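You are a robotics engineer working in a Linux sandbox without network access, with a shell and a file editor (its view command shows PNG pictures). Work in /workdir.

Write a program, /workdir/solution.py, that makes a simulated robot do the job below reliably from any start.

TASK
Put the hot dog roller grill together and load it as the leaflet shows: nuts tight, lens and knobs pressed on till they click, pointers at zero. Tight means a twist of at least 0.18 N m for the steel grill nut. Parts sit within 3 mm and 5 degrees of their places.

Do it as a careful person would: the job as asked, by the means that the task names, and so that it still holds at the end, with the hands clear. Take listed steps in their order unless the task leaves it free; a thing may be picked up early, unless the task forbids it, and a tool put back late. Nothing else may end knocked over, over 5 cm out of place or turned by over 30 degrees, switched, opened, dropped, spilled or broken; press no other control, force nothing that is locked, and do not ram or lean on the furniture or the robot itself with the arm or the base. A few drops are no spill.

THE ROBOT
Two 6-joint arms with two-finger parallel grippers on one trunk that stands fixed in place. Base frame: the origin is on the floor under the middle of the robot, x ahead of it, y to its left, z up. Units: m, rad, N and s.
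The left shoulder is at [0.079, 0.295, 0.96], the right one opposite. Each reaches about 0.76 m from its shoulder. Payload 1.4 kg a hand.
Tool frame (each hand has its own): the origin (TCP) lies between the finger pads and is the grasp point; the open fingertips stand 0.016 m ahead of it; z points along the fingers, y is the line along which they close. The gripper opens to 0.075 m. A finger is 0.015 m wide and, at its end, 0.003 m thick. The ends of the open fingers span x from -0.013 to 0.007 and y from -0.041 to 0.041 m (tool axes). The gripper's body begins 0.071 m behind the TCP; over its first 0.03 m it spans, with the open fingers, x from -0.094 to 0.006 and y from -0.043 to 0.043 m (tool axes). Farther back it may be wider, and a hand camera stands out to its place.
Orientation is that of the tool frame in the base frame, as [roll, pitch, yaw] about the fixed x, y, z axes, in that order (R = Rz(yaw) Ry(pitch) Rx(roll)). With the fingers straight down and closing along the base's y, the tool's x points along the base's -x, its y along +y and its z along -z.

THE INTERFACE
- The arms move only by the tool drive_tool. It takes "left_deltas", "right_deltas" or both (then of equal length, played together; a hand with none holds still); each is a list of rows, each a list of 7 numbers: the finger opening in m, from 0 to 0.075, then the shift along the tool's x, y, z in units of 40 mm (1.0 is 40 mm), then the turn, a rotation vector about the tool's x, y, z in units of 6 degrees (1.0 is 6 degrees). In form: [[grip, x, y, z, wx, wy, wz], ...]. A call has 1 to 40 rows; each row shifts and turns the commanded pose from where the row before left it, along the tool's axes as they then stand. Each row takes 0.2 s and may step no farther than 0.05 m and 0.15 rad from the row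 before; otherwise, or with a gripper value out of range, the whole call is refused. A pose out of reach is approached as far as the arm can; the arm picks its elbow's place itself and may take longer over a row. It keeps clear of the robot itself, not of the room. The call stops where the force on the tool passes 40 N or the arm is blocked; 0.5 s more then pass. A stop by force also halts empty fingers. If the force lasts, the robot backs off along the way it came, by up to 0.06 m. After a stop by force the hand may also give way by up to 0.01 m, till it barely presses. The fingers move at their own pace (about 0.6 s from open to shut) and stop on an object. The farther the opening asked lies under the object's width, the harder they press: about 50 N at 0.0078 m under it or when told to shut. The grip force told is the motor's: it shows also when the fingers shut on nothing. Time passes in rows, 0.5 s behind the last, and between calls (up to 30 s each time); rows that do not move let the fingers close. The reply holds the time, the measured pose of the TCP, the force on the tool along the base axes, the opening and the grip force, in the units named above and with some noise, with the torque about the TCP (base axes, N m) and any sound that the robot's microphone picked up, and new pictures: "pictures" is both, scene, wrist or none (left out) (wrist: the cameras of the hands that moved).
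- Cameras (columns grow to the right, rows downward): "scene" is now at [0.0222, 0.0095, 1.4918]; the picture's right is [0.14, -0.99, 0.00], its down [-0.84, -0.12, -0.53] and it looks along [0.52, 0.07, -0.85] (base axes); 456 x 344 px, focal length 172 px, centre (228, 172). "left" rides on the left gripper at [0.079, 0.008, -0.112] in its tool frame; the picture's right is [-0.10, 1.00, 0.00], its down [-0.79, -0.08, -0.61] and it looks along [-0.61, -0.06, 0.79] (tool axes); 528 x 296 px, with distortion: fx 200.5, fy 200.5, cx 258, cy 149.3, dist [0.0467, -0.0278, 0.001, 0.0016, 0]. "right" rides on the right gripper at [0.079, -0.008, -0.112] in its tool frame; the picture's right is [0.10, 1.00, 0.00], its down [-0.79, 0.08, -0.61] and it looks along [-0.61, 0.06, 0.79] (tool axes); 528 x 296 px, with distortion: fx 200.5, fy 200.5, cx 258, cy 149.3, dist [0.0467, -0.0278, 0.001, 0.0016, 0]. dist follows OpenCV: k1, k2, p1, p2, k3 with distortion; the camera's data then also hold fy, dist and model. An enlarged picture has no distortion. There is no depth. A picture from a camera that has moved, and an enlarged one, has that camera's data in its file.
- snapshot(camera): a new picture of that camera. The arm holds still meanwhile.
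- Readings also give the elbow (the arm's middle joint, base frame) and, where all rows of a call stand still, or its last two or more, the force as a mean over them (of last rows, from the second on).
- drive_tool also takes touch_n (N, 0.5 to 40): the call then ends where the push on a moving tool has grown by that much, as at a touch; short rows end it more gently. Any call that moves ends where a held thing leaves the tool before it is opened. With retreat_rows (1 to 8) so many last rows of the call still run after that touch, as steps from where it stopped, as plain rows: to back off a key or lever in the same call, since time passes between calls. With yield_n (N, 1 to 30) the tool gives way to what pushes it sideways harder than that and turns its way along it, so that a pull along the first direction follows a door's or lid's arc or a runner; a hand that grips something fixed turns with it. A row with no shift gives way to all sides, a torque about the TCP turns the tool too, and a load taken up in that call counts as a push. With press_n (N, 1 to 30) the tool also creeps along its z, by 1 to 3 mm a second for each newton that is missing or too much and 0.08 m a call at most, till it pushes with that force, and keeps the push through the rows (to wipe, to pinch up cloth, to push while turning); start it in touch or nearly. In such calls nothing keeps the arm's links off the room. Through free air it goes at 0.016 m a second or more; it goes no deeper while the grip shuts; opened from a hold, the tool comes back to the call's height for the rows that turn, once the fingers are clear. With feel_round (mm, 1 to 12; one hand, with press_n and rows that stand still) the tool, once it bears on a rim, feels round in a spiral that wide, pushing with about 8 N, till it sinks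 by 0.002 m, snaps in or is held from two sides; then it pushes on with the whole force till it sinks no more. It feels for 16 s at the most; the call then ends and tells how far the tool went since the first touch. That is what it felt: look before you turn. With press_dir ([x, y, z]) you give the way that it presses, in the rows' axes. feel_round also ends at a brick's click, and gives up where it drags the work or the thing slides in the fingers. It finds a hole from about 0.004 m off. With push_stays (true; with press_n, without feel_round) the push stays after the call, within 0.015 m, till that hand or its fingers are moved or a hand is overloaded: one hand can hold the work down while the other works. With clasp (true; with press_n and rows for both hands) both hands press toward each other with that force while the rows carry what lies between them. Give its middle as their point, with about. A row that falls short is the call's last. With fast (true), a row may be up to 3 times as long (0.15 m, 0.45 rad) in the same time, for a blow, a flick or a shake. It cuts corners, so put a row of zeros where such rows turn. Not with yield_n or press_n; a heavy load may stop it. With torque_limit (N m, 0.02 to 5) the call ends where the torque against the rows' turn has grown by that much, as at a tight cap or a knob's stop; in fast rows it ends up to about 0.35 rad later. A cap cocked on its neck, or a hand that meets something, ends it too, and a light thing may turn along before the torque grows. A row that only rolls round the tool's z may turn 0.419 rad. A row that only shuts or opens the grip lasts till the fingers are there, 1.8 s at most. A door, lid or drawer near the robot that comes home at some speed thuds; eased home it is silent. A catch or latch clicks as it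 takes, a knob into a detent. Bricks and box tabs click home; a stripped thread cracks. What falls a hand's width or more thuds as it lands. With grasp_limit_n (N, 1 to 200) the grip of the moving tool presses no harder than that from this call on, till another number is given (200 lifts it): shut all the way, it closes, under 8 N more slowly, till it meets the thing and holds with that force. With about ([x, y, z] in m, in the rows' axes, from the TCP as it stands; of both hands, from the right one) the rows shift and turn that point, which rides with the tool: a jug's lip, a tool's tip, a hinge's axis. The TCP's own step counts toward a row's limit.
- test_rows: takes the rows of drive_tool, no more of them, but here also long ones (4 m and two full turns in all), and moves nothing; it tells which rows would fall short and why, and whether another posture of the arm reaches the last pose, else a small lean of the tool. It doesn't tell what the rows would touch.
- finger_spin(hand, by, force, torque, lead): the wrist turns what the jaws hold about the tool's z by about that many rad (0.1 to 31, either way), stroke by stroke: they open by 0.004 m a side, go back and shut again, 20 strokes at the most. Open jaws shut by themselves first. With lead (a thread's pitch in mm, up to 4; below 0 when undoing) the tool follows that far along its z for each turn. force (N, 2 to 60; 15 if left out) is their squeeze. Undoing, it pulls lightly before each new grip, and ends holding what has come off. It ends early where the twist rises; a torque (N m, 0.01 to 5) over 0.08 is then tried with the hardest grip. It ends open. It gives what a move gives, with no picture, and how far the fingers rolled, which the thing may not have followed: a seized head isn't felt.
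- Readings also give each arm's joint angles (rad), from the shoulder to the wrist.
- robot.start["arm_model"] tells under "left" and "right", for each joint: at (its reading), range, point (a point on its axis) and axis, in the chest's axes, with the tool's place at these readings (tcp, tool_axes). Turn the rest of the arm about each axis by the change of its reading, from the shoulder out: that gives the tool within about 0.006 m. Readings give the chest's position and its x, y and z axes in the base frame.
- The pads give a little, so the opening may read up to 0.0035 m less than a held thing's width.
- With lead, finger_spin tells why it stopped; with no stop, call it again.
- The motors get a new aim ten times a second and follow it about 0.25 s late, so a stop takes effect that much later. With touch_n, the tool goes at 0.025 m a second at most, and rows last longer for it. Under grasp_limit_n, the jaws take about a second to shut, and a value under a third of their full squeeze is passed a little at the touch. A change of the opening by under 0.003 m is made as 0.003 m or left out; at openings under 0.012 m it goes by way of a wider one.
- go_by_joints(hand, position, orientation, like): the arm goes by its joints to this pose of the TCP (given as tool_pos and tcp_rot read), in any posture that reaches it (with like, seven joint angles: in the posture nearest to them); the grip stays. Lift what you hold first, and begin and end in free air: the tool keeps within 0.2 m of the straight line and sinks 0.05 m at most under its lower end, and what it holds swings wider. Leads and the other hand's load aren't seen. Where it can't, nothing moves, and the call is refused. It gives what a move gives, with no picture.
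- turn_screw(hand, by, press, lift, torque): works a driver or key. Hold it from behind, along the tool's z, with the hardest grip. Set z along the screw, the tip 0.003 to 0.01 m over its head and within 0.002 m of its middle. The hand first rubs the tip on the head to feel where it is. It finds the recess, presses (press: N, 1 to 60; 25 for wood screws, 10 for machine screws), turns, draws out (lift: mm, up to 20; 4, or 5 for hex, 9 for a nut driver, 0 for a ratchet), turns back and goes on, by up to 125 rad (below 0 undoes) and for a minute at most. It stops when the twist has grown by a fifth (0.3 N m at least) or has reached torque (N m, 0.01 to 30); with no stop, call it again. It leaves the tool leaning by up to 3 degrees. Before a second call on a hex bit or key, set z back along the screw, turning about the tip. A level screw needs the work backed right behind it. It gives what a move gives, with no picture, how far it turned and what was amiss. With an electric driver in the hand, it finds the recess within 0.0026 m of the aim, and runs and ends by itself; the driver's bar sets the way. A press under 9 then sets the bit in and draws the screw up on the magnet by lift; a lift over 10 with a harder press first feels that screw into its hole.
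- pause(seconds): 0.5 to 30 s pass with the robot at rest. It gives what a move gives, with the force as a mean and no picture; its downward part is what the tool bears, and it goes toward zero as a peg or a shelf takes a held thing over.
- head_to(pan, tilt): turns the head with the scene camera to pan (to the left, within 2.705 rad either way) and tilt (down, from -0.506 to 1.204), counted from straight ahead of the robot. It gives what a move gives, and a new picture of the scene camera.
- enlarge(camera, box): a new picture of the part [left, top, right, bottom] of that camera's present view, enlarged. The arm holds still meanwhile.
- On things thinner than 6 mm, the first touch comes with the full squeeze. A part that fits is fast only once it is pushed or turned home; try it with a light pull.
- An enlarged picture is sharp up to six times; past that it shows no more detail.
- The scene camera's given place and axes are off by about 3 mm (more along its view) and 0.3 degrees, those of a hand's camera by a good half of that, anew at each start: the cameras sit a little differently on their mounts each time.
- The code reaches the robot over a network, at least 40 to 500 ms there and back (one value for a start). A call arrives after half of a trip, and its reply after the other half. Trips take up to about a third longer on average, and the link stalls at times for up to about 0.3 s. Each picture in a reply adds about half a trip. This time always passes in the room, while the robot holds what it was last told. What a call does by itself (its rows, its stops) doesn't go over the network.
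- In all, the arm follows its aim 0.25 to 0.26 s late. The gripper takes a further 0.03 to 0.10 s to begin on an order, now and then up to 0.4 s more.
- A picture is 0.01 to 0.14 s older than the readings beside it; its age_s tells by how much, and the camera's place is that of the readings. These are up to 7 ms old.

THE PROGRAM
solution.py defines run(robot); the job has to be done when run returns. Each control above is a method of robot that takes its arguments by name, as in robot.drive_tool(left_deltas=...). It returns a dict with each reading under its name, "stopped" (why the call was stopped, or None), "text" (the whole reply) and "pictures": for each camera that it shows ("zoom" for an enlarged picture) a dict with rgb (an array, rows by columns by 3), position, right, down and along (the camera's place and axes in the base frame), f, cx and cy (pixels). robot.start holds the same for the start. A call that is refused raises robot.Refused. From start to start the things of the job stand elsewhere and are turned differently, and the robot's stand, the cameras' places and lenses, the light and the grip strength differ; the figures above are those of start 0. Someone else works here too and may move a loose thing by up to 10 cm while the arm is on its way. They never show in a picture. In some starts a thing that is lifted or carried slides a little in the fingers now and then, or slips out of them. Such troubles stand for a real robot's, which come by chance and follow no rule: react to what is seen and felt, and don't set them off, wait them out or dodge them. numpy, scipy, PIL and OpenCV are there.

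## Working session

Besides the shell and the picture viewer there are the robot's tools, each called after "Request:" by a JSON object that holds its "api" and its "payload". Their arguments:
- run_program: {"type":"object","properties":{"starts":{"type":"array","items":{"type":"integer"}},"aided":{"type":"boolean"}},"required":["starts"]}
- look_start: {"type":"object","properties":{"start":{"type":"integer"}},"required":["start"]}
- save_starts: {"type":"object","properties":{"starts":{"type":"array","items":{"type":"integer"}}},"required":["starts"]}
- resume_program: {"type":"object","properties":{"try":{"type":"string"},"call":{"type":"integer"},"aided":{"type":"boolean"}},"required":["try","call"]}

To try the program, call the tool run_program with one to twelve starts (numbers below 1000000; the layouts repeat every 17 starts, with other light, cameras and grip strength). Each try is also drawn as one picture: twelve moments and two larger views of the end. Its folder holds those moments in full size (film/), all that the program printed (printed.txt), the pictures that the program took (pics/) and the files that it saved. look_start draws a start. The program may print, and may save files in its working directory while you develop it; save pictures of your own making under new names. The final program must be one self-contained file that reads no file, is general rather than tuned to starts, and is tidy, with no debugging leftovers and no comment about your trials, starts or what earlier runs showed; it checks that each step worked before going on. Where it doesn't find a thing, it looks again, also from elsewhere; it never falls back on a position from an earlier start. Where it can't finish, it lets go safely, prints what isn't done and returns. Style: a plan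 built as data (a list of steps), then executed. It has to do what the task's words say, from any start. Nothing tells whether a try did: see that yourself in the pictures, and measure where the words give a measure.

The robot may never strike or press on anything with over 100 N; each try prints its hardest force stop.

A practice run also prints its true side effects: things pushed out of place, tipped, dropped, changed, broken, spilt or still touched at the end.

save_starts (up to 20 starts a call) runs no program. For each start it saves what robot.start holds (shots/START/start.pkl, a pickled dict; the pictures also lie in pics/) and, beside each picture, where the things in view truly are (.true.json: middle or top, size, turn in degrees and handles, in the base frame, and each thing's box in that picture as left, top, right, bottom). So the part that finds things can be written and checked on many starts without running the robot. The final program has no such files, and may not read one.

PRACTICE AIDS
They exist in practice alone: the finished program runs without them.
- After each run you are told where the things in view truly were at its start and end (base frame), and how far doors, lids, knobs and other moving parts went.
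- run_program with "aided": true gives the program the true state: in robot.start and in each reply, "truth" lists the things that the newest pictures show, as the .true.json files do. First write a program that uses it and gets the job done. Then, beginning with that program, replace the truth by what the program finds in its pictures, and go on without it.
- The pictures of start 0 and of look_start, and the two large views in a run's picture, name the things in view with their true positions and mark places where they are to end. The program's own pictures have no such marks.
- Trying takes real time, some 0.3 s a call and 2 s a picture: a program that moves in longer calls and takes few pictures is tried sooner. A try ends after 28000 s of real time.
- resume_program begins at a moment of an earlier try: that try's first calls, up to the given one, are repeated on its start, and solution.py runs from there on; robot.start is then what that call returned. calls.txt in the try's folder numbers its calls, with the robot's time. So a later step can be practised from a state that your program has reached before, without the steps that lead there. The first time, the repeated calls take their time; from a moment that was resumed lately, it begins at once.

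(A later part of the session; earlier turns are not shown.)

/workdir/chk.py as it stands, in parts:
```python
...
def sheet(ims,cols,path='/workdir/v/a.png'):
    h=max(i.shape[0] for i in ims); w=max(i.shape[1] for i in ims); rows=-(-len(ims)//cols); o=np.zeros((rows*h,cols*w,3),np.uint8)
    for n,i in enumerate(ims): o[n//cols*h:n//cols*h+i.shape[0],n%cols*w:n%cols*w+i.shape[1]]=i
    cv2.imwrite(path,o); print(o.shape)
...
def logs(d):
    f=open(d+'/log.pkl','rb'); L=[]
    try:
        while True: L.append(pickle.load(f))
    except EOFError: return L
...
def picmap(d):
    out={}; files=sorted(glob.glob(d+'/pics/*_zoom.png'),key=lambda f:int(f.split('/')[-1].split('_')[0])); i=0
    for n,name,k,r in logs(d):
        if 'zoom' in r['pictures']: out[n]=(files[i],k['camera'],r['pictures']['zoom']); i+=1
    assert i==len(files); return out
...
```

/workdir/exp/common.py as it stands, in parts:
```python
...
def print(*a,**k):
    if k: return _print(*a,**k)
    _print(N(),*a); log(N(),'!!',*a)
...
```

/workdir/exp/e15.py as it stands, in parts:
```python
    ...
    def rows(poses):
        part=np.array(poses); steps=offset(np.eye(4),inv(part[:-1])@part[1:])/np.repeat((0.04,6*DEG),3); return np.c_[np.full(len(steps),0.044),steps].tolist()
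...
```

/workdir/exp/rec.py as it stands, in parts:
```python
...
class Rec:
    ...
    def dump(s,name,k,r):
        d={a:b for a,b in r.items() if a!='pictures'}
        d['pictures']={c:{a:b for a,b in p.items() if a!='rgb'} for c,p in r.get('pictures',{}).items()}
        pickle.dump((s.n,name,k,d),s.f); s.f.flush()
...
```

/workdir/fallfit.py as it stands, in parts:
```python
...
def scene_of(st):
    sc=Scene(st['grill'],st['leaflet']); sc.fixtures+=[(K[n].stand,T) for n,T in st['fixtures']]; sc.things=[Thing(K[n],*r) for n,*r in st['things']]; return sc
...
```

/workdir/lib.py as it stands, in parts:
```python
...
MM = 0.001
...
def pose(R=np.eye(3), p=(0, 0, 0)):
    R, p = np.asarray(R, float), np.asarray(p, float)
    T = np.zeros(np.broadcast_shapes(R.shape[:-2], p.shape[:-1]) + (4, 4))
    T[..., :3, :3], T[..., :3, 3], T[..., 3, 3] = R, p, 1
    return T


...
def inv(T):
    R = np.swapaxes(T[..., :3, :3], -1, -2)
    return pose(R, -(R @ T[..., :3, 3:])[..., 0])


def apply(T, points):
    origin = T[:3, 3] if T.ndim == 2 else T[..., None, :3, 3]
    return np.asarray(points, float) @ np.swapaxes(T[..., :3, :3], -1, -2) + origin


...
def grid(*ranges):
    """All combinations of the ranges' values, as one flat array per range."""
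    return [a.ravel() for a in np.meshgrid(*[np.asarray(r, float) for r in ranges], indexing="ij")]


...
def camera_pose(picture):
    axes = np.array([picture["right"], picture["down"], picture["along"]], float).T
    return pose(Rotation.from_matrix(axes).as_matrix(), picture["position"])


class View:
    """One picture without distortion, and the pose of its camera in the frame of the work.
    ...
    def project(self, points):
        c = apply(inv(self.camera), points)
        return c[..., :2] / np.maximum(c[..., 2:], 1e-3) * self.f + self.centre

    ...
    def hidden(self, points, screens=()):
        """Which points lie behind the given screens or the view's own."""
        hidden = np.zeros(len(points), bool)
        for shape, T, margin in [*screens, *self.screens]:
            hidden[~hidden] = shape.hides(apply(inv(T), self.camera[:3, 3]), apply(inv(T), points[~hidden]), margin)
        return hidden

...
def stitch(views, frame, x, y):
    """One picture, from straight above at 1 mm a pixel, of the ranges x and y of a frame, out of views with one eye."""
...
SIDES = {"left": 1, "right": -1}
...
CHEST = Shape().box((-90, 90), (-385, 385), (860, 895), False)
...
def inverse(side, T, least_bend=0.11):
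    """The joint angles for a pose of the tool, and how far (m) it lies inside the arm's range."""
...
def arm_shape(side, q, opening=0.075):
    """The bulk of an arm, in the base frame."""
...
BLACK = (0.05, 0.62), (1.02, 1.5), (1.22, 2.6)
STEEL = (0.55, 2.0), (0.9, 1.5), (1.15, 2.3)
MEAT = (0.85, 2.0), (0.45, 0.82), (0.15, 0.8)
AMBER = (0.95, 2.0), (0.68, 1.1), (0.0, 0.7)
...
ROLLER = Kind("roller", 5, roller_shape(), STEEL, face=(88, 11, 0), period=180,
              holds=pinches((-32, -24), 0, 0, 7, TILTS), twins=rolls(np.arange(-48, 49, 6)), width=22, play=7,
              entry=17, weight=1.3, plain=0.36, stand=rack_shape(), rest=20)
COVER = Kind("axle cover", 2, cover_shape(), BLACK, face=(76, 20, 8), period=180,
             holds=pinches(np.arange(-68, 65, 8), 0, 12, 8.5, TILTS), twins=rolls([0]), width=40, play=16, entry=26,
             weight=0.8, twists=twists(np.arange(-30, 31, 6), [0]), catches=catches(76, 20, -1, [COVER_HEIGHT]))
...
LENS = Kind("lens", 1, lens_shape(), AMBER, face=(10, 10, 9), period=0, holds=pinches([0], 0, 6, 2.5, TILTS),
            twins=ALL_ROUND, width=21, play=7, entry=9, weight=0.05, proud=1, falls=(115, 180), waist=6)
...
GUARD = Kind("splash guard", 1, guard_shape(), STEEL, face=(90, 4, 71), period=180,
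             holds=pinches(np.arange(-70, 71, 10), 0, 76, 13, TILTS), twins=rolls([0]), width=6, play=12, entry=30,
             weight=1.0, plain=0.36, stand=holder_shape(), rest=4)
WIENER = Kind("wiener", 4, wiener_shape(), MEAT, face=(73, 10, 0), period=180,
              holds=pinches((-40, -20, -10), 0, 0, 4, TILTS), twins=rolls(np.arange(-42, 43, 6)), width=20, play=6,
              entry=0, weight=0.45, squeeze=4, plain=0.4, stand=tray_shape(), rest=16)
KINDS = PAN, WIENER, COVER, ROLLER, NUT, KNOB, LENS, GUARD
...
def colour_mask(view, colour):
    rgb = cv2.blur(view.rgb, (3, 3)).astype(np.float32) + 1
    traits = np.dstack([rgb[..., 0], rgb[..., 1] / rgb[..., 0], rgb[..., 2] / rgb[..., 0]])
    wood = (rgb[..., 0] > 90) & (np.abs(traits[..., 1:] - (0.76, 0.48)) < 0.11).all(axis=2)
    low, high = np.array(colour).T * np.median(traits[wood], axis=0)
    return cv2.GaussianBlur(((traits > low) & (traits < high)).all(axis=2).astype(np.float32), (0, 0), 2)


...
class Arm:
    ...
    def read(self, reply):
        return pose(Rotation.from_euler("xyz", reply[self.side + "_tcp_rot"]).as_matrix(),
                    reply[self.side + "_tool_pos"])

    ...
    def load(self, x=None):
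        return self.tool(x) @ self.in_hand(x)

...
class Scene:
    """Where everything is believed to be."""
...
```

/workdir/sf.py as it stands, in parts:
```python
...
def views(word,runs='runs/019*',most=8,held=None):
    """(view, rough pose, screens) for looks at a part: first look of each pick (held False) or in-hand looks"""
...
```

```bash
cd /workdir && grep -H '== \[[0-9], ' runs/0*/trace.txt | sed 's/runs.//; s/.trace.txt:#[0-9]* ==//' | awk '{k=$0; sub(/^[^ ]* /,"",k); c[k]=c[k]" "$1} END{for(k in c) print k, c[k]}' | cut -c1-900; cat > sv.py <<'E'
"""offline survey: sv.pano(run) -> panorama view, scene (from the first state)"""
from fallfit import *
def pano(run):
    d=f'/workdir/runs/{run}'; fs=sorted(glob.glob(d+'/state_*.pkl'),key=lambda f:int(f.split('state_')[1].split('_')[0])); st=pickle.load(open(fs[0],'rb')); M=picmap(d)
    first=next(n for n,name,k,r in logs(d) if n>3 and name=='drive_tool') if any(n>3 and name=='drive_tool' for n,name,k,r in logs(d)) else 10**6
    ns=[n for n in M if n<first][-8:]; views=[]
    for n in ns:
        f,cam,p=M[n]; p=dict(p,rgb=cv2.imread(f)[:,:,::-1]); views.append(View(p,camera_pose(p)@st['fix']))
    sc=scene_of(st); return stitch(views,sc.leaflet,(-0.42,0.24),(-0.6,0.6)),sc
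E
cat > t1.py <<'E'
from sv import *
v,sc=pano('035_start14'); m=colour_mask(v,AMBER)
c=v.project(apply(sc.grill,(-0.17,0,0))).astype(int)
a=v.rgb[c[1]-100:c[1]+100,c[0]-250:c[0]+250,::-1]; b=(m[c[1]-100:c[1]+100,c[0]-250:c[0]+250,None]*[255,255,255]).astype(np.uint8)
cv2.imwrite('v/a.png',cv2.resize(np.vstack([a,b]),None,fx=2,fy=2))
E
python3 t1.py
```

```text
[1, 4, 2, 2, 2, 2, 1, 1]  021_start36
[1, 4, 2, 5, 2, 2, 0, 1]  021_start34 035_start14
[1, 4, 2, 4, 2, 2, 1, 1]  019_start19
[1, 4, 2, 5, 2, 2, 1, 1]  014_start7 015_start3 015_start7 015_start9 017_start2 017_start6 017_start7 019_start17 019_start23 019_start24 020_start20 020_start22 020_start25 020_start29 021_start37 021_start38 024_start49 024_start52 024_start53 024_start54 026_start0 026_start10 026_start3 026_start7 027_start0 027_start10 027_start3 027_start7 028_start0 028_start10 028_start3 028_start7 029_start0 029_start10 029_start5 029_start7 030_start0 030_start15 030_start5 030_start7 031_start56 031_start57 031_start59 031_start69 033_start70 033_start72 033_start73 033_start74 034_start78 034_start79 034_start81 034_start82 035_start10 035_start11 035_start13
```

View /workdir/v/a.png

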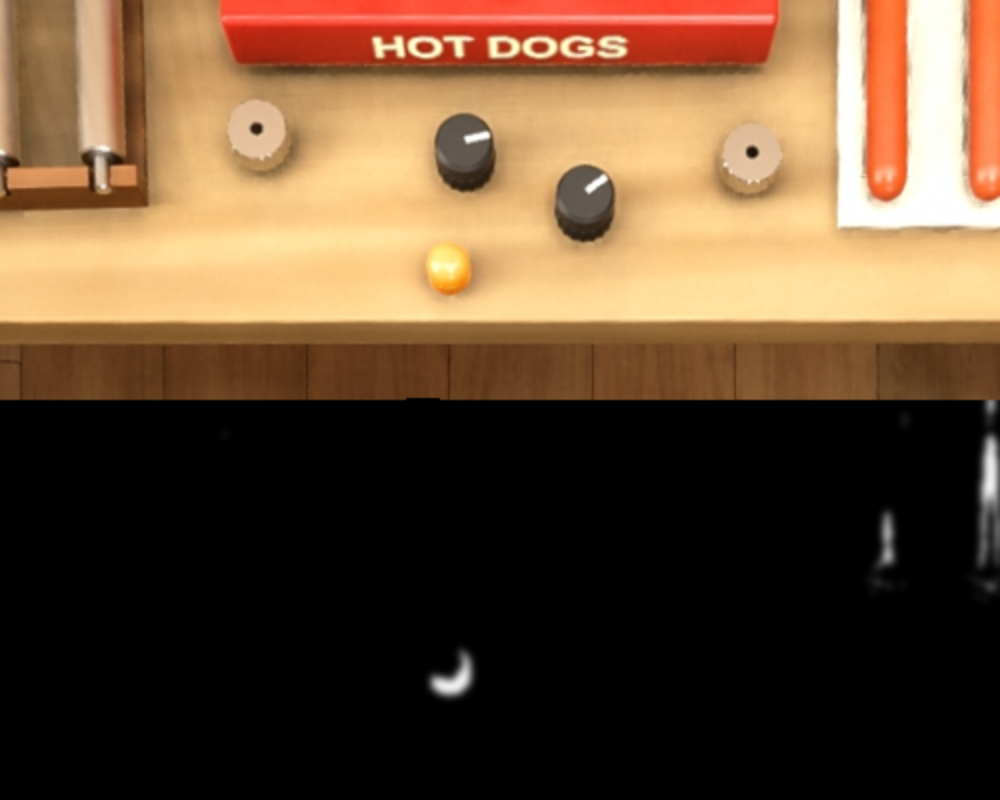

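```bash
cd /workdir && cat > t1.py <<'E'
from sv import *
import os
runs=[f.split('/')[-2] for f in sorted(glob.glob('/workdir/runs/0*/trace.txt')) if int(f.split('/')[-2][:3])>=19 and '[1, 4' in open(f).read()[:3000]]
out={}
for r in runs:
    s=int(r.split('start')[1])
    if s in out: continue
    try: v,sc=pano(r)
    except Exception as e: print(r,'fail',repr(e)[:60]); continue
    out[s]=(r,v.rgb,v.f,v.centre,v.camera,sc.grill,sc.leaflet,[(t.kind.name,t.T) for t in sc.things])
pickle.dump(out,open('surveys.pkl','wb')); print(len(out),sorted(out))
E
python3 t1.py; cat >> sv.py <<'E'
def surveys():
    D=pickle.load(open('/workdir/surveys.pkl','rb')); out={}
    for s,(r,rgb,f,c,cam,G,Lf,things) in D.items():
        if len(things)<18:
            m=[d for k,d in D.items() if k%17==s%17 and len(d[7])==18]
            if m: things=[(n,G@inv(m[0][5])@T) for n,T in m[0][7]]
        out[s]=(View(dict(rgb=rgb,f=f,cx=c[0]+.5,cy=c[1]+.5),cam),Scene(G,Lf),[(K[n],T) for n,T in things])
    return out
E
cat > t1.py <<'E'
from sv import *
SV=surveys(); rows={k:[] for k in KINDS}
for s,(v,sc,things) in SV.items():
    rgb=cv2.blur(v.rgb,(3,3)).astype(np.float32)+1; traits=np.dstack([rgb[...,0],rgb[...,1]/rgb[...,0],rgb[...,2]/rgb[...,0]])
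    wood=(rgb[...,0]>90)&(np.abs(traits[...,1:]-(0.76,0.48))<0.11).all(axis=2); med=np.median(traits[wood],axis=0)
    masks={c:colour_mask(v,c) for c in (BLACK,STEEL,MEAT,AMBER)}; line=f'{s:3d} wood {wood.mean():.2f} {med[0]:.0f} {med[1]:.2f} {med[2]:.2f} |'
    for kind in KINDS:
        l,w,h=kind.face; face=np.c_[tuple(grid(np.linspace(-0.8,0.8,5)*(l-3),np.array([-0.5,0.5])*w,[h]))]*MM; ts=[]
        for k,T in things:
            if k is kind:
                u,x=np.clip(np.rint(v.project(apply(T,face))),0,v.size-1).astype(int).T; ts.append(masks[kind.colour][x,u].mean()); rows[kind].append(np.percentile(traits[x,u]/med,[20,50,80],axis=0))
        line+=f' {kind.name.split()[-1][:4]} {min(ts,default=-1):.2f}'
    print(line)
for k in KINDS:
    a=np.array(rows[k]); print(k.name,k.colour,'median min',a[:,1].min(0),'max',a[:,1].max(0),'p20 min',a[:,0].min(0),'p80 max',a[:,2].max(0))
E
python3 t1.py
```

```text
37 [0, 3, 5, 7, 10, 11, 13, 14, 15, 17, 19, 20, 22, 23, 24, 25, 29, 34, 36, 37, 38, 49, 52, 53, 54, 56, 57, 59, 69, 70, 72, 73, 74, 78, 79, 81, 82]
 17 wood 0.42 168 0.75 0.48 | pan 1.00 wien 0.98 cove 0.86 roll 0.73 nut 0.98 knob 0.85 lens 0.81 guar 0.79
 19 wood 0.19 151 0.71 0.46 | pan 1.00 wien 0.30 cove 0.00 roll 0.00 nut 0.95 knob 0.71 lens 0.93 guar 0.11
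 23 wood 0.44 190 0.76 0.49 | pan 0.99 wien 0.99 cove 0.90 roll 0.73 nut 0.98 knob 0.86 lens 0.73 guar 0.76
 24 wood 0.42 198 0.77 0.51 | pan 1.00 wien 0.98 cove 1.00 roll 0.63 nut 0.97 knob 0.86 lens 0.43 guar 0.92
 20 wood 0.42 175 0.73 0.49 | pan 0.87 wien 0.88 cove 1.00 roll 0.67 nut 0.97 knob 0.78 lens 0.64 guar 0.76
 22 wood 0.13 152 0.76 0.52 | pan 0.99 wien 0.00 cove 0.00 roll 0.00 nut 0.98 knob 0.72 lens 0.91 guar 0.00
 25 wood 0.41 212 0.71 0.45 | pan 1.00 wien 0.98 cove 0.58 roll 0.66 nut 0.97 knob 0.79 lens 0.47 guar 0.74
 29 wood 0.45 203 0.76 0.48 | pan 1.00 wien 0.98 cove 0.99 roll 0.56 nut 0.97 knob 0.85 lens 0.49 guar 0.83
 34 wood 0.42 214 0.75 0.48 | pan 1.00 wien 0.97 cove 0.95 roll 0.70 nut 0.96 knob 0.81 lens 0.29 guar 0.94
 36 wood 0.12 147 0.76 0.52 | pan 0.10 wien 0.00 cove 0.00 roll 0.00 nut 0.95 knob 0.74 lens 0.96 guar 0.00
 37 wood 0.42 194 0.74 0.45 | pan 0.75 wien 0.90 cove 0.98 roll 0.67 nut 0.97 knob 0.76 lens 0.66 guar 0.88
 38 wood 0.42 179 0.74 0.49 | pan 0.95 wien 0.98 cove 1.00 roll 0.74 nut 0.97 knob 0.85 lens 0.55 guar 0.76
 49 wood 0.16 141 0.75 0.47 | pan 0.89 wien 0.00 cove 0.00 roll 0.00 nut 0.98 knob 0.78 lens 0.96 guar 0.00
 52 wood 0.42 180 0.73 0.48 | pan 1.00 wien 0.98 cove 1.00 roll 0.60 nut 0.98 knob 0.72 lens 0.34 guar 0.91
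 53 wood 0.12 165 0.73 0.44 | pan 0.39 wien 0.00 cove 0.07 roll 0.00 nut 0.98 knob 0.78 lens 0.92 guar 0.00
 54 wood 0.43 186 0.80 0.53 | pan 1.00 wien 0.91 cove 1.00 roll 0.70 nut 0.97 knob 0.78 lens 0.39 guar 0.91
  0 wood 0.43 170 0.77 0.48 | pan 1.00 wien 0.99 cove 0.99 roll 0.76 nut 0.97 knob 0.85 lens 0.75 guar 0.86
 10 wood 0.41 203 0.77 0.52 | pan 1.00 wien 0.97 cove 1.00 roll 0.71 nut 0.96 knob 0.87 lens 0.42 guar 0.91
  3 wood 0.44 209 0.77 0.49 | pan 1.00 wien 0.96 cove 1.00 roll 0.71 nut 0.96 knob 0.76 lens 0.69 guar 0.70
  7 wood 0.43 212 0.76 0.46 | pan 0.99 wien 0.98 cove 0.99 roll 0.60 nut 0.96 knob 0.85 lens 0.60 guar 0.88
  5 wood 0.16 158 0.75 0.51 | pan 0.99 wien 0.00 cove 0.00 roll 0.00 nut 0.74 knob 0.66 lens 0.89 guar 0.00
 15 wood 0.16 154 0.76 0.50 | pan 0.87 wien 0.00 cove 0.00 roll 0.00 nut 0.95 knob 0.79 lens 0.94 guar 0.00
 56 wood 0.15 140 0.75 0.51 | pan 0.93 wien 0.00 cove 0.00 roll 0.00 nut 0.94 knob 0.79 lens 0.98 guar 0.00
 57 wood 0.43 174 0.75 0.48 | pan 0.99 wien 0.99 cove 0.79 roll 0.70 nut 0.96 knob 0.83 lens 0.65 guar 0.72
 59 wood 0.40 159 0.76 0.49 | pan 1.00 wien 0.94 cove 0.78 roll 0.65 nut 0.98 knob 0.80 lens 0.77 guar 0.88
 69 wood 0.45 183 0.77 0.50 | pan 1.00 wien 0.98 cove 1.00 roll 0.66 nut 0.97 knob 0.75 lens 0.74 guar 0.89
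 70 wood 0.12 176 0.71 0.44 | pan 0.33 wien 0.00 cove 0.03 roll 0.00 nut 0.84 knob 0.45 lens 0.88 guar 0.00
 72 wood 0.35 160 0.77 0.53 | pan 1.00 wien 0.97 cove 1.00 roll 0.77 nut 0.97 knob 0.84 lens 0.75 guar 1.00
 73 wood 0.13 138 0.71 0.45 | pan 0.91 wien 0.00 cove 0.00 roll 0.00 nut 0.65 knob 0.78 lens 0.87 guar 0.00
 74 wood 0.38 175 0.80 0.53 | pan 1.00 wien 0.99 cove 0.97 roll 0.77 nut 0.98 knob 0.88 lens 0.69 guar 0.76
 78 wood 0.37 197 0.70 0.43 | pan 0.98 wien 0.93 cove 0.88 roll 0.64 nut 0.97 knob 0.83 lens 0.61 guar 0.94
 79 wood 0.37 158 0.79 0.53 | pan 1.00 wien 0.95 cove 1.00 roll 0.77 nut 0.98 knob 0.81 lens 0.81 guar 0.96
 81 wood 0.42 199 0.75 0.47 | pan 1.00 wien 0.99 cove 1.00 roll 0.63 nut 0.97 knob 0.80 lens 0.62 guar 0.70
 82 wood 0.28 145 0.80 0.55 | pan 1.00 wien 0.99 cove 1.00 roll 0.72 nut 0.98 knob 0.78 lens 0.42 guar 1.00
 11 wood 0.43 196 0.75 0.49 | pan 1.00 wien 0.96 cove 1.00 roll 0.00 nut 0.96 knob 0.77 lens 0.47 guar 0.80
 13 wood 0.42 195 0.79 0.52 | pan 1.00 wien 0.98 cove 1.00 roll 0.00 nut 0.98 knob 0.81 lens 0.39 guar 0.67
 14 wood 0.44 216 0.77 0.49 | pan 1.00 wien 0.98 cove 0.99 roll 0.65 nut 0.97 knob 0.76 lens 0.24 guar 0.90
drip pan ((0.05, 0.62), (1.02, 1.5), (1.22, 2.6)) median min [0.01 1.05 1.36] max [0.41 1.42 2.27] p20 min [0.01 1.02 1.26] p80 max [0.43 1.42 2.27]
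wiener ((0.85, 2.0), (0.45, 0.82), (0.15, 0.8)) median min [0.01 0.5  0.32] max [1.49 1.42 2.27] p20 min [0.01 0.41 0.24] p80 max [1.64 1.42 2.27]
axle cover ((0.05, 0.62), (1.02, 1.5), (1.22, 2.6)) median min [0.01 1.04 1.32] max [0.45 1.42 2.27] p20 min [0.01 0.96 1.19] p80 max [0.7  1.42 2.27]
roller ((0.55, 2.0), (0.9, 1.5), (1.15, 2.3)) median min [0.01 0.3  0.32] max [1.52 1.42 2.27] p20 min [0.01 0.25 0.26] p80 max [1.58 1.42 2.27]
nut ((0.55, 2.0), (0.9, 1.5), (1.15, 2.3)) median min [0.93 1.08 1.33] max [1.64 1.29 1.92] p20 min [0.01 1.07 1.33] p80 max [1.67 1.41 2.23]
knob ((0.05, 0.62), (1.02, 1.5), (1.22, 2.6)) median min [0.39 1.1  1.51] max [0.53 1.23 1.8 ] p20 min [0.27 0.96 0.94] p80 max [0.89 1.34 2.01]
lens ((0.95, 2.0), (0.68, 1.1), (0.0, 0.7)) median min [1.04 0.77 0.17] max [1.68 1.15 0.98] p20 min [0.52 0.7  0.13] p80 max [1.72 1.27 1.3 ]
splash guard ((0.55, 2.0), (0.9, 1.5), (1.15, 2.3)) median min [0.01 1.05 1.25] max [1.2  1.42 2.27] p20 min [0.01 0.97 1.03] p80 max [1.32 1.42 2.27]
```

```bash
cd /workdir && python3 - <<'E'
s=open('sv.py').read()
a=s.index("    first=next("); b=s.index("views=[]")
s=s[:a]+"    first=next(n for n in sorted(M) if all(n+i in M and M[n+i][1]=='scene' for i in range(8)) and not (n+8 in M and M[n+8][1]=='scene'))\n    ns=range(first,first+8); "+s[b:]
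open('sv.py','w').write(s)
E
cat > t2.py <<'E'
from sv import *
runs=[f.split('/')[-2] for f in sorted(glob.glob('/workdir/runs/0*/trace.txt')) if int(f.split('/')[-2][:3])>=14 and '[1, 4' in open(f).read()[:3000]]
out={}
for r in runs:
    s=int(r.split('start')[1])
    if s in out: continue
    try: v,sc=pano(r)
    except Exception as e: print(r,'fail',repr(e)[:60]); continue
    out[s]=(r,v.rgb,v.f,v.centre,v.camera,sc.grill,sc.leaflet,[(t.kind.name,t.T) for t in sc.things if not t.placed])
pickle.dump(out,open('surveys.pkl','wb')); print(len(out),sorted(out))
E
python3 t2.py; python3 t1.py | cut -c1-130
```

```text
014_start7 fail IndexError('list index out of range')
015_start3 fail KeyError('leaflet')
015_start7 fail KeyError('leaflet')
015_start9 fail KeyError('leaflet')
016_start10 fail KeyError('leaflet')
016_start11 fail KeyError('leaflet')
016_start7 fail KeyError('leaflet')
019_start19 fail StopIteration()
021_start36 fail StopIteration()
37 [0, 2, 3, 5, 6, 7, 10, 11, 13, 14, 15, 17, 20, 22, 23, 24, 25, 29, 34, 37, 38, 49, 52, 53, 54, 56, 57, 59, 69, 70, 72, 73, 74, 78, 79, 81, 82]
  2 wood 0.35 171 0.78 0.54 | pan 1.00 wien 0.99 cove 0.82 roll 0.72 nut 0.97 knob 0.74 lens 0.83 guar 0.89
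  6 wood 0.41 193 0.78 0.51 | pan 1.00 wien 0.98 cove 0.94 roll 0.78 nut 0.98 knob 0.83 lens 0.41 guar 0.83
  7 wood 0.43 212 0.76 0.46 | pan 1.00 wien 0.99 cove 0.99 roll 0.62 nut 0.96 knob 0.86 lens 0.56 guar 0.89
 17 wood 0.42 168 0.75 0.48 | pan 1.00 wien 0.98 cove 0.86 roll 0.73 nut 0.98 knob 0.85 lens 0.81 guar 0.79
 23 wood 0.44 190 0.76 0.49 | pan 0.99 wien 0.99 cove 0.90 roll 0.73 nut 0.98 knob 0.86 lens 0.73 guar 0.76
 24 wood 0.42 198 0.77 0.51 | pan 1.00 wien 0.98 cove 1.00 roll 0.63 nut 0.97 knob 0.86 lens 0.43 guar 0.92
 20 wood 0.42 175 0.73 0.49 | pan 0.87 wien 0.88 cove 1.00 roll 0.67 nut 0.97 knob 0.78 lens 0.64 guar 0.76
 22 wood 0.41 176 0.77 0.53 | pan 1.00 wien 0.60 cove 1.00 roll 0.61 nut 0.98 knob 0.72 lens 0.72 guar 0.51
 25 wood 0.41 212 0.71 0.45 | pan 1.00 wien 0.98 cove 0.58 roll 0.66 nut 0.97 knob 0.79 lens 0.47 guar 0.74
 29 wood 0.45 203 0.76 0.48 | pan 1.00 wien 0.98 cove 0.99 roll 0.56 nut 0.97 knob 0.85 lens 0.49 guar 0.83
 34 wood 0.42 214 0.75 0.48 | pan 1.00 wien 0.97 cove 0.95 roll 0.70 nut 0.96 knob 0.81 lens 0.29 guar 0.94
 37 wood 0.42 194 0.74 0.45 | pan 0.75 wien 0.90 cove 0.98 roll 0.67 nut 0.97 knob 0.76 lens 0.66 guar 0.88
 38 wood 0.42 179 0.74 0.49 | pan 0.95 wien 0.98 cove 1.00 roll 0.74 nut 0.97 knob 0.85 lens 0.55 guar 0.76
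 49 wood 0.41 165 0.76 0.48 | pan 0.88 wien 0.84 cove 0.88 roll 0.75 nut 0.98 knob 0.72 lens 0.81 guar 0.46
 52 wood 0.42 180 0.73 0.48 | pan 1.00 wien 0.98 cove 1.00 roll 0.60 nut 0.98 knob 0.72 lens 0.34 guar 0.91
 53 wood 0.39 194 0.74 0.45 | pan 0.98 wien 0.98 cove 0.52 roll 0.69 nut 0.98 knob 0.76 lens 0.42 guar 0.86
 54 wood 0.43 186 0.80 0.53 | pan 1.00 wien 0.91 cove 1.00 roll 0.70 nut 0.97 knob 0.78 lens 0.39 guar 0.91
  0 wood 0.43 170 0.77 0.48 | pan 1.00 wien 0.99 cove 0.99 roll 0.76 nut 0.97 knob 0.85 lens 0.75 guar 0.86
 10 wood 0.41 203 0.77 0.52 | pan 1.00 wien 0.97 cove 1.00 roll 0.71 nut 0.96 knob 0.87 lens 0.42 guar 0.91
  3 wood 0.44 209 0.77 0.49 | pan 1.00 wien 0.96 cove 1.00 roll 0.71 nut 0.96 knob 0.76 lens 0.69 guar 0.70
  5 wood 0.44 188 0.77 0.52 | pan 1.00 wien 0.54 cove 1.00 roll 0.54 nut 0.97 knob 0.77 lens 0.83 guar 0.45
 15 wood 0.42 179 0.77 0.50 | pan 0.90 wien 0.76 cove 0.94 roll 0.77 nut 0.98 knob 0.71 lens 0.81 guar 0.43
 56 wood 0.42 164 0.76 0.51 | pan 1.00 wien 0.58 cove 1.00 roll 0.55 nut 0.98 knob 0.75 lens 0.92 guar 0.47
 57 wood 0.43 174 0.75 0.48 | pan 0.99 wien 0.99 cove 0.79 roll 0.70 nut 0.96 knob 0.83 lens 0.65 guar 0.72
 59 wood 0.40 159 0.76 0.49 | pan 1.00 wien 0.94 cove 0.78 roll 0.65 nut 0.98 knob 0.80 lens 0.77 guar 0.88
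 69 wood 0.45 183 0.77 0.50 | pan 1.00 wien 0.98 cove 1.00 roll 0.66 nut 0.97 knob 0.75 lens 0.74 guar 0.89
 70 wood 0.39 207 0.72 0.45 | pan 0.99 wien 0.97 cove 0.49 roll 0.70 nut 0.98 knob 0.76 lens 0.56 guar 0.71
 72 wood 0.35 160 0.77 0.53 | pan 1.00 wien 0.97 cove 1.00 roll 0.77 nut 0.97 knob 0.84 lens 0.75 guar 1.00
 73 wood 0.39 159 0.72 0.45 | pan 0.88 wien 0.53 cove 0.95 roll 0.54 nut 0.98 knob 0.73 lens 0.80 guar 0.67
 74 wood 0.38 175 0.80 0.53 | pan 1.00 wien 0.99 cove 0.97 roll 0.77 nut 0.98 knob 0.88 lens 0.69 guar 0.76
 78 wood 0.37 197 0.70 0.43 | pan 0.98 wien 0.93 cove 0.88 roll 0.64 nut 0.97 knob 0.83 lens 0.61 guar 0.94
 79 wood 0.37 158 0.79 0.53 | pan 1.00 wien 0.95 cove 1.00 roll 0.77 nut 0.98 knob 0.81 lens 0.81 guar 0.96
 81 wood 0.42 199 0.75 0.47 | pan 1.00 wien 0.99 cove 1.00 roll 0.63 nut 0.97 knob 0.80 lens 0.62 guar 0.70
 82 wood 0.28 145 0.80 0.55 | pan 1.00 wien 0.99 cove 1.00 roll 0.72 nut 0.98 knob 0.78 lens 0.42 guar 1.00
 11 wood 0.43 196 0.75 0.49 | pan 1.00 wien 0.96 cove 1.00 roll 0.73 nut 0.96 knob 0.77 lens 0.45 guar 0.75
 13 wood 0.42 195 0.79 0.52 | pan 1.00 wien 0.98 cove 1.00 roll 0.62 nut 0.96 knob 0.80 lens 0.39 guar 0.64
 14 wood 0.44 216 0.77 0.49 | pan 1.00 wien 0.98 cove 0.99 roll 0.65 nut 0.97 knob 0.76 lens 0.24 guar 0.90
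drip pan ((0.05, 0.62), (1.02, 1.5), (1.22, 2.6)) median min [0.28 1.05 1.36] max [0.41 1.17 1.67] p20 min [0.23 1.02 1.26] p80 ma
wiener ((0.85, 2.0), (0.45, 0.82), (0.15, 0.8)) median min [0.99 0.47 0.27] max [1.45 0.64 0.54] p20 min [0.68 0.41 0.22] p80 max 
axle cover ((0.05, 0.62), (1.02, 1.5), (1.22, 2.6)) median min [0.2  1.04 1.29] max [0.45 1.17 1.66] p20 min [0.16 1.   1.2 ] p80 
roller ((0.55, 2.0), (0.9, 1.5), (1.15, 2.3)) median min [0.79 0.95 1.1 ] max [1.38 1.24 1.74] p20 min [0.4  0.7  0.73] p80 max [1
nut ((0.55, 2.0), (0.9, 1.5), (1.15, 2.3)) median min [0.93 1.08 1.33] max [1.35 1.28 1.85] p20 min [0.92 1.07 1.33] p80 max [1.37
knob ((0.05, 0.62), (1.02, 1.5), (1.22, 2.6)) median min [0.39 1.1  1.51] max [0.51 1.23 1.8 ] p20 min [0.31 1.02 1.25] p80 max [0
lens ((0.95, 2.0), (0.68, 1.1), (0.0, 0.7)) median min [1.04 0.81 0.17] max [1.58 1.15 0.98] p20 min [0.52 0.7  0.14] p80 max [1.5
splash guard ((0.55, 2.0), (0.9, 1.5), (1.15, 2.3)) median min [0.86 1.02 1.22] max [1.22 1.11 1.43] p20 min [0.61 0.88 0.97] p80 
```

```bash
cd /workdir && cat >> sv.py <<'E'
def bulk_of(s):
    r=pickle.load(open('/workdir/surveys.pkl','rb'))[s][0]; d=f'/workdir/runs/{r}'; M=picmap(d)
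    first=next(n for n in sorted(M) if all(n+i in M and M[n+i][1]=='scene' for i in range(8)) and not (n+8 in M and M[n+8][1]=='scene'))
    rd=next(x for m,_,_,x in logs(d)[first::-1] if 'left_tool_pos' in x)
    return [(sh,np.eye(4),0.008) for sh in (CHEST,*[arm_shape(h,inverse(h,pose(Rotation.from_euler('xyz',rd[h+'_tcp_rot']).as_matrix(),rd[h+'_tool_pos']))[0]) for h in SIDES])]
E
cat > t1.py <<'E'
from sv import *
SV=surveys(); ims=[]
for s,kind in ((70,COVER),(53,COVER),(25,COVER),(73,WIENER),(5,ROLLER),(15,GUARD),(5,GUARD),(34,LENS)):
    v,sc,things=SV[s]; m=colour_mask(v,kind.colour); best=None
    l,w,h=kind.face; face=np.c_[tuple(grid(np.linspace(-0.8,0.8,5)*(l-3),np.array([-0.5,0.5])*w,[h]))]*MM
    def tint(T): u,x=np.clip(np.rint(v.project(apply(T,face))),0,v.size-1).astype(int).T; return m[x,u].mean()
    T=min([T for k,T in things if k is kind],key=tint); c=v.project(apply(T,(0,0,h*MM))).astype(int).clip(110,v.size-110)
    ims+=[v.rgb[c[1]-110:c[1]+110,c[0]-110:c[0]+110,::-1],(m[c[1]-110:c[1]+110,c[0]-110:c[0]+110,None]*[255,255,255]).astype(np.uint8)]
    rgb=cv2.blur(v.rgb,(3,3)).astype(np.float32)+1; traits=np.dstack([rgb[...,0],rgb[...,1]/rgb[...,0],rgb[...,2]/rgb[...,0]])
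    wood=(rgb[...,0]>90)&(np.abs(traits[...,1:]-(0.76,0.48))<0.11).all(axis=2); med=np.median(traits[wood],axis=0)
    u,x=np.clip(np.rint(v.project(apply(T,face))),0,v.size-1).astype(int).T; print(s,kind.name,'\n',(traits[x,u]/med).T, v.hidden(apply(T,face),bulk_of(s)).mean())
sheet(ims,6)
E
python3 t1.py
```

```text
70 axle cover 
 [[0.23 0.23 0.2  0.21 0.19 0.19 1.2  0.18 1.19 0.17]
 [1.09 1.06 1.03 1.03 0.96 1.04 1.34 1.01 1.33 0.97]
 [1.42 1.42 1.32 1.39 1.19 1.33 1.91 1.2  1.88 1.17]] 0.0
53 axle cover 
 [[0.23 0.23 0.2  0.22 0.19 0.19 1.23 0.18 1.26 0.18]
 [1.08 1.1  1.04 1.03 1.02 1.06 1.26 1.   1.25 1.  ]
 [1.38 1.46 1.25 1.32 1.26 1.26 1.81 1.2  1.79 1.14]] 0.0
25 axle cover 
 [[1.21 0.15 0.17 0.18 0.19 0.19 0.23 0.23 0.29 0.29]
 [1.29 0.97 1.02 1.   1.06 1.03 1.06 1.03 1.08 1.06]
 [1.79 1.11 1.23 1.23 1.39 1.3  1.34 1.36 1.45 1.38]] 0.0
73 wiener 
 [[0.69 1.03 0.99 1.05 0.58 1.05 0.72 1.13 0.83 1.22]
 [0.42 0.47 1.03 0.48 0.35 0.49 0.39 0.54 0.43 0.57]
 [0.22 0.27 1.35 0.28 0.17 0.33 0.21 0.43 0.27 0.49]] 0.0
5 roller 
 [[0.73 1.22 0.74 1.19 0.64 1.12 0.6  1.03 0.61 1.03]
 [0.87 1.2  0.74 1.15 0.71 1.11 0.69 1.09 0.71 1.09]
 [0.89 1.66 0.75 1.54 0.76 1.43 0.69 1.34 0.79 1.35]] 0.0
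15 splash guard 
 [[1.07 0.75 1.04 0.74 0.96 0.75 1.07 0.78 0.99 0.75]
 [1.18 0.9  1.11 0.8  1.05 0.82 1.11 0.89 1.11 1.  ]
 [1.64 0.99 1.49 0.83 1.37 0.88 1.48 0.99 1.45 1.06]] 0.0
5 splash guard 
 [[1.06 0.8  0.95 0.78 1.01 0.78 0.93 0.74 1.01 0.75]
 [1.15 0.99 1.12 0.94 1.11 0.95 1.1  0.94 1.13 1.01]
 [1.51 1.11 1.46 1.04 1.44 1.06 1.39 1.05 1.45 1.11]] 0.0
34 lens 
 [[1.18 1.19 1.19 1.19 1.19 1.2  1.19 1.19 1.2  1.19]
 [0.84 1.04 1.02 1.23 1.16 1.34 1.15 1.3  1.09 1.26]
 [0.26 0.64 0.59 1.22 0.96 1.78 0.92 1.39 0.78 1.18]] 0.0
(660, 1320, 3)
```

View /workdir/v/a.png

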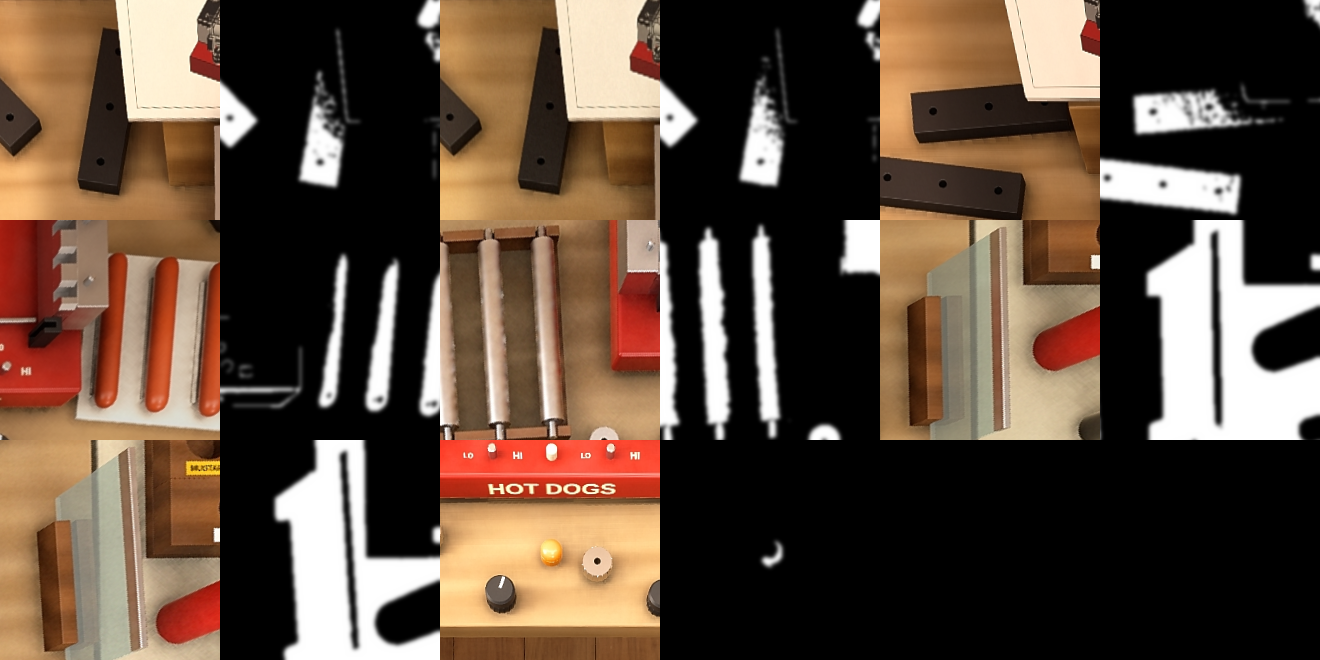

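```bash
cd /workdir; wc -l src/*; cat mk.sh mklib.sh
```

```text
   108 src/a_geom.py
   128 src/b_shape.py
   178 src/c_kit.py
   222 src/d_vision.py
    85 src/e_kinematics.py
   229 src/f_kinds.py
   249 src/g_arm.py
    74 src/h_head.py
   461 src/i_scene.py
   693 src/j_job.py
    40 src/k_plan.py
    43 src/kin0.py
  2510 total
sh mklib.sh; cat lib.py exp/rec.py exp/common.py exp/$1.py > solution.py; python3 -c "import ast;ast.parse(open('solution.py').read())"
cat src/[a-y]_*.py > lib.py
```

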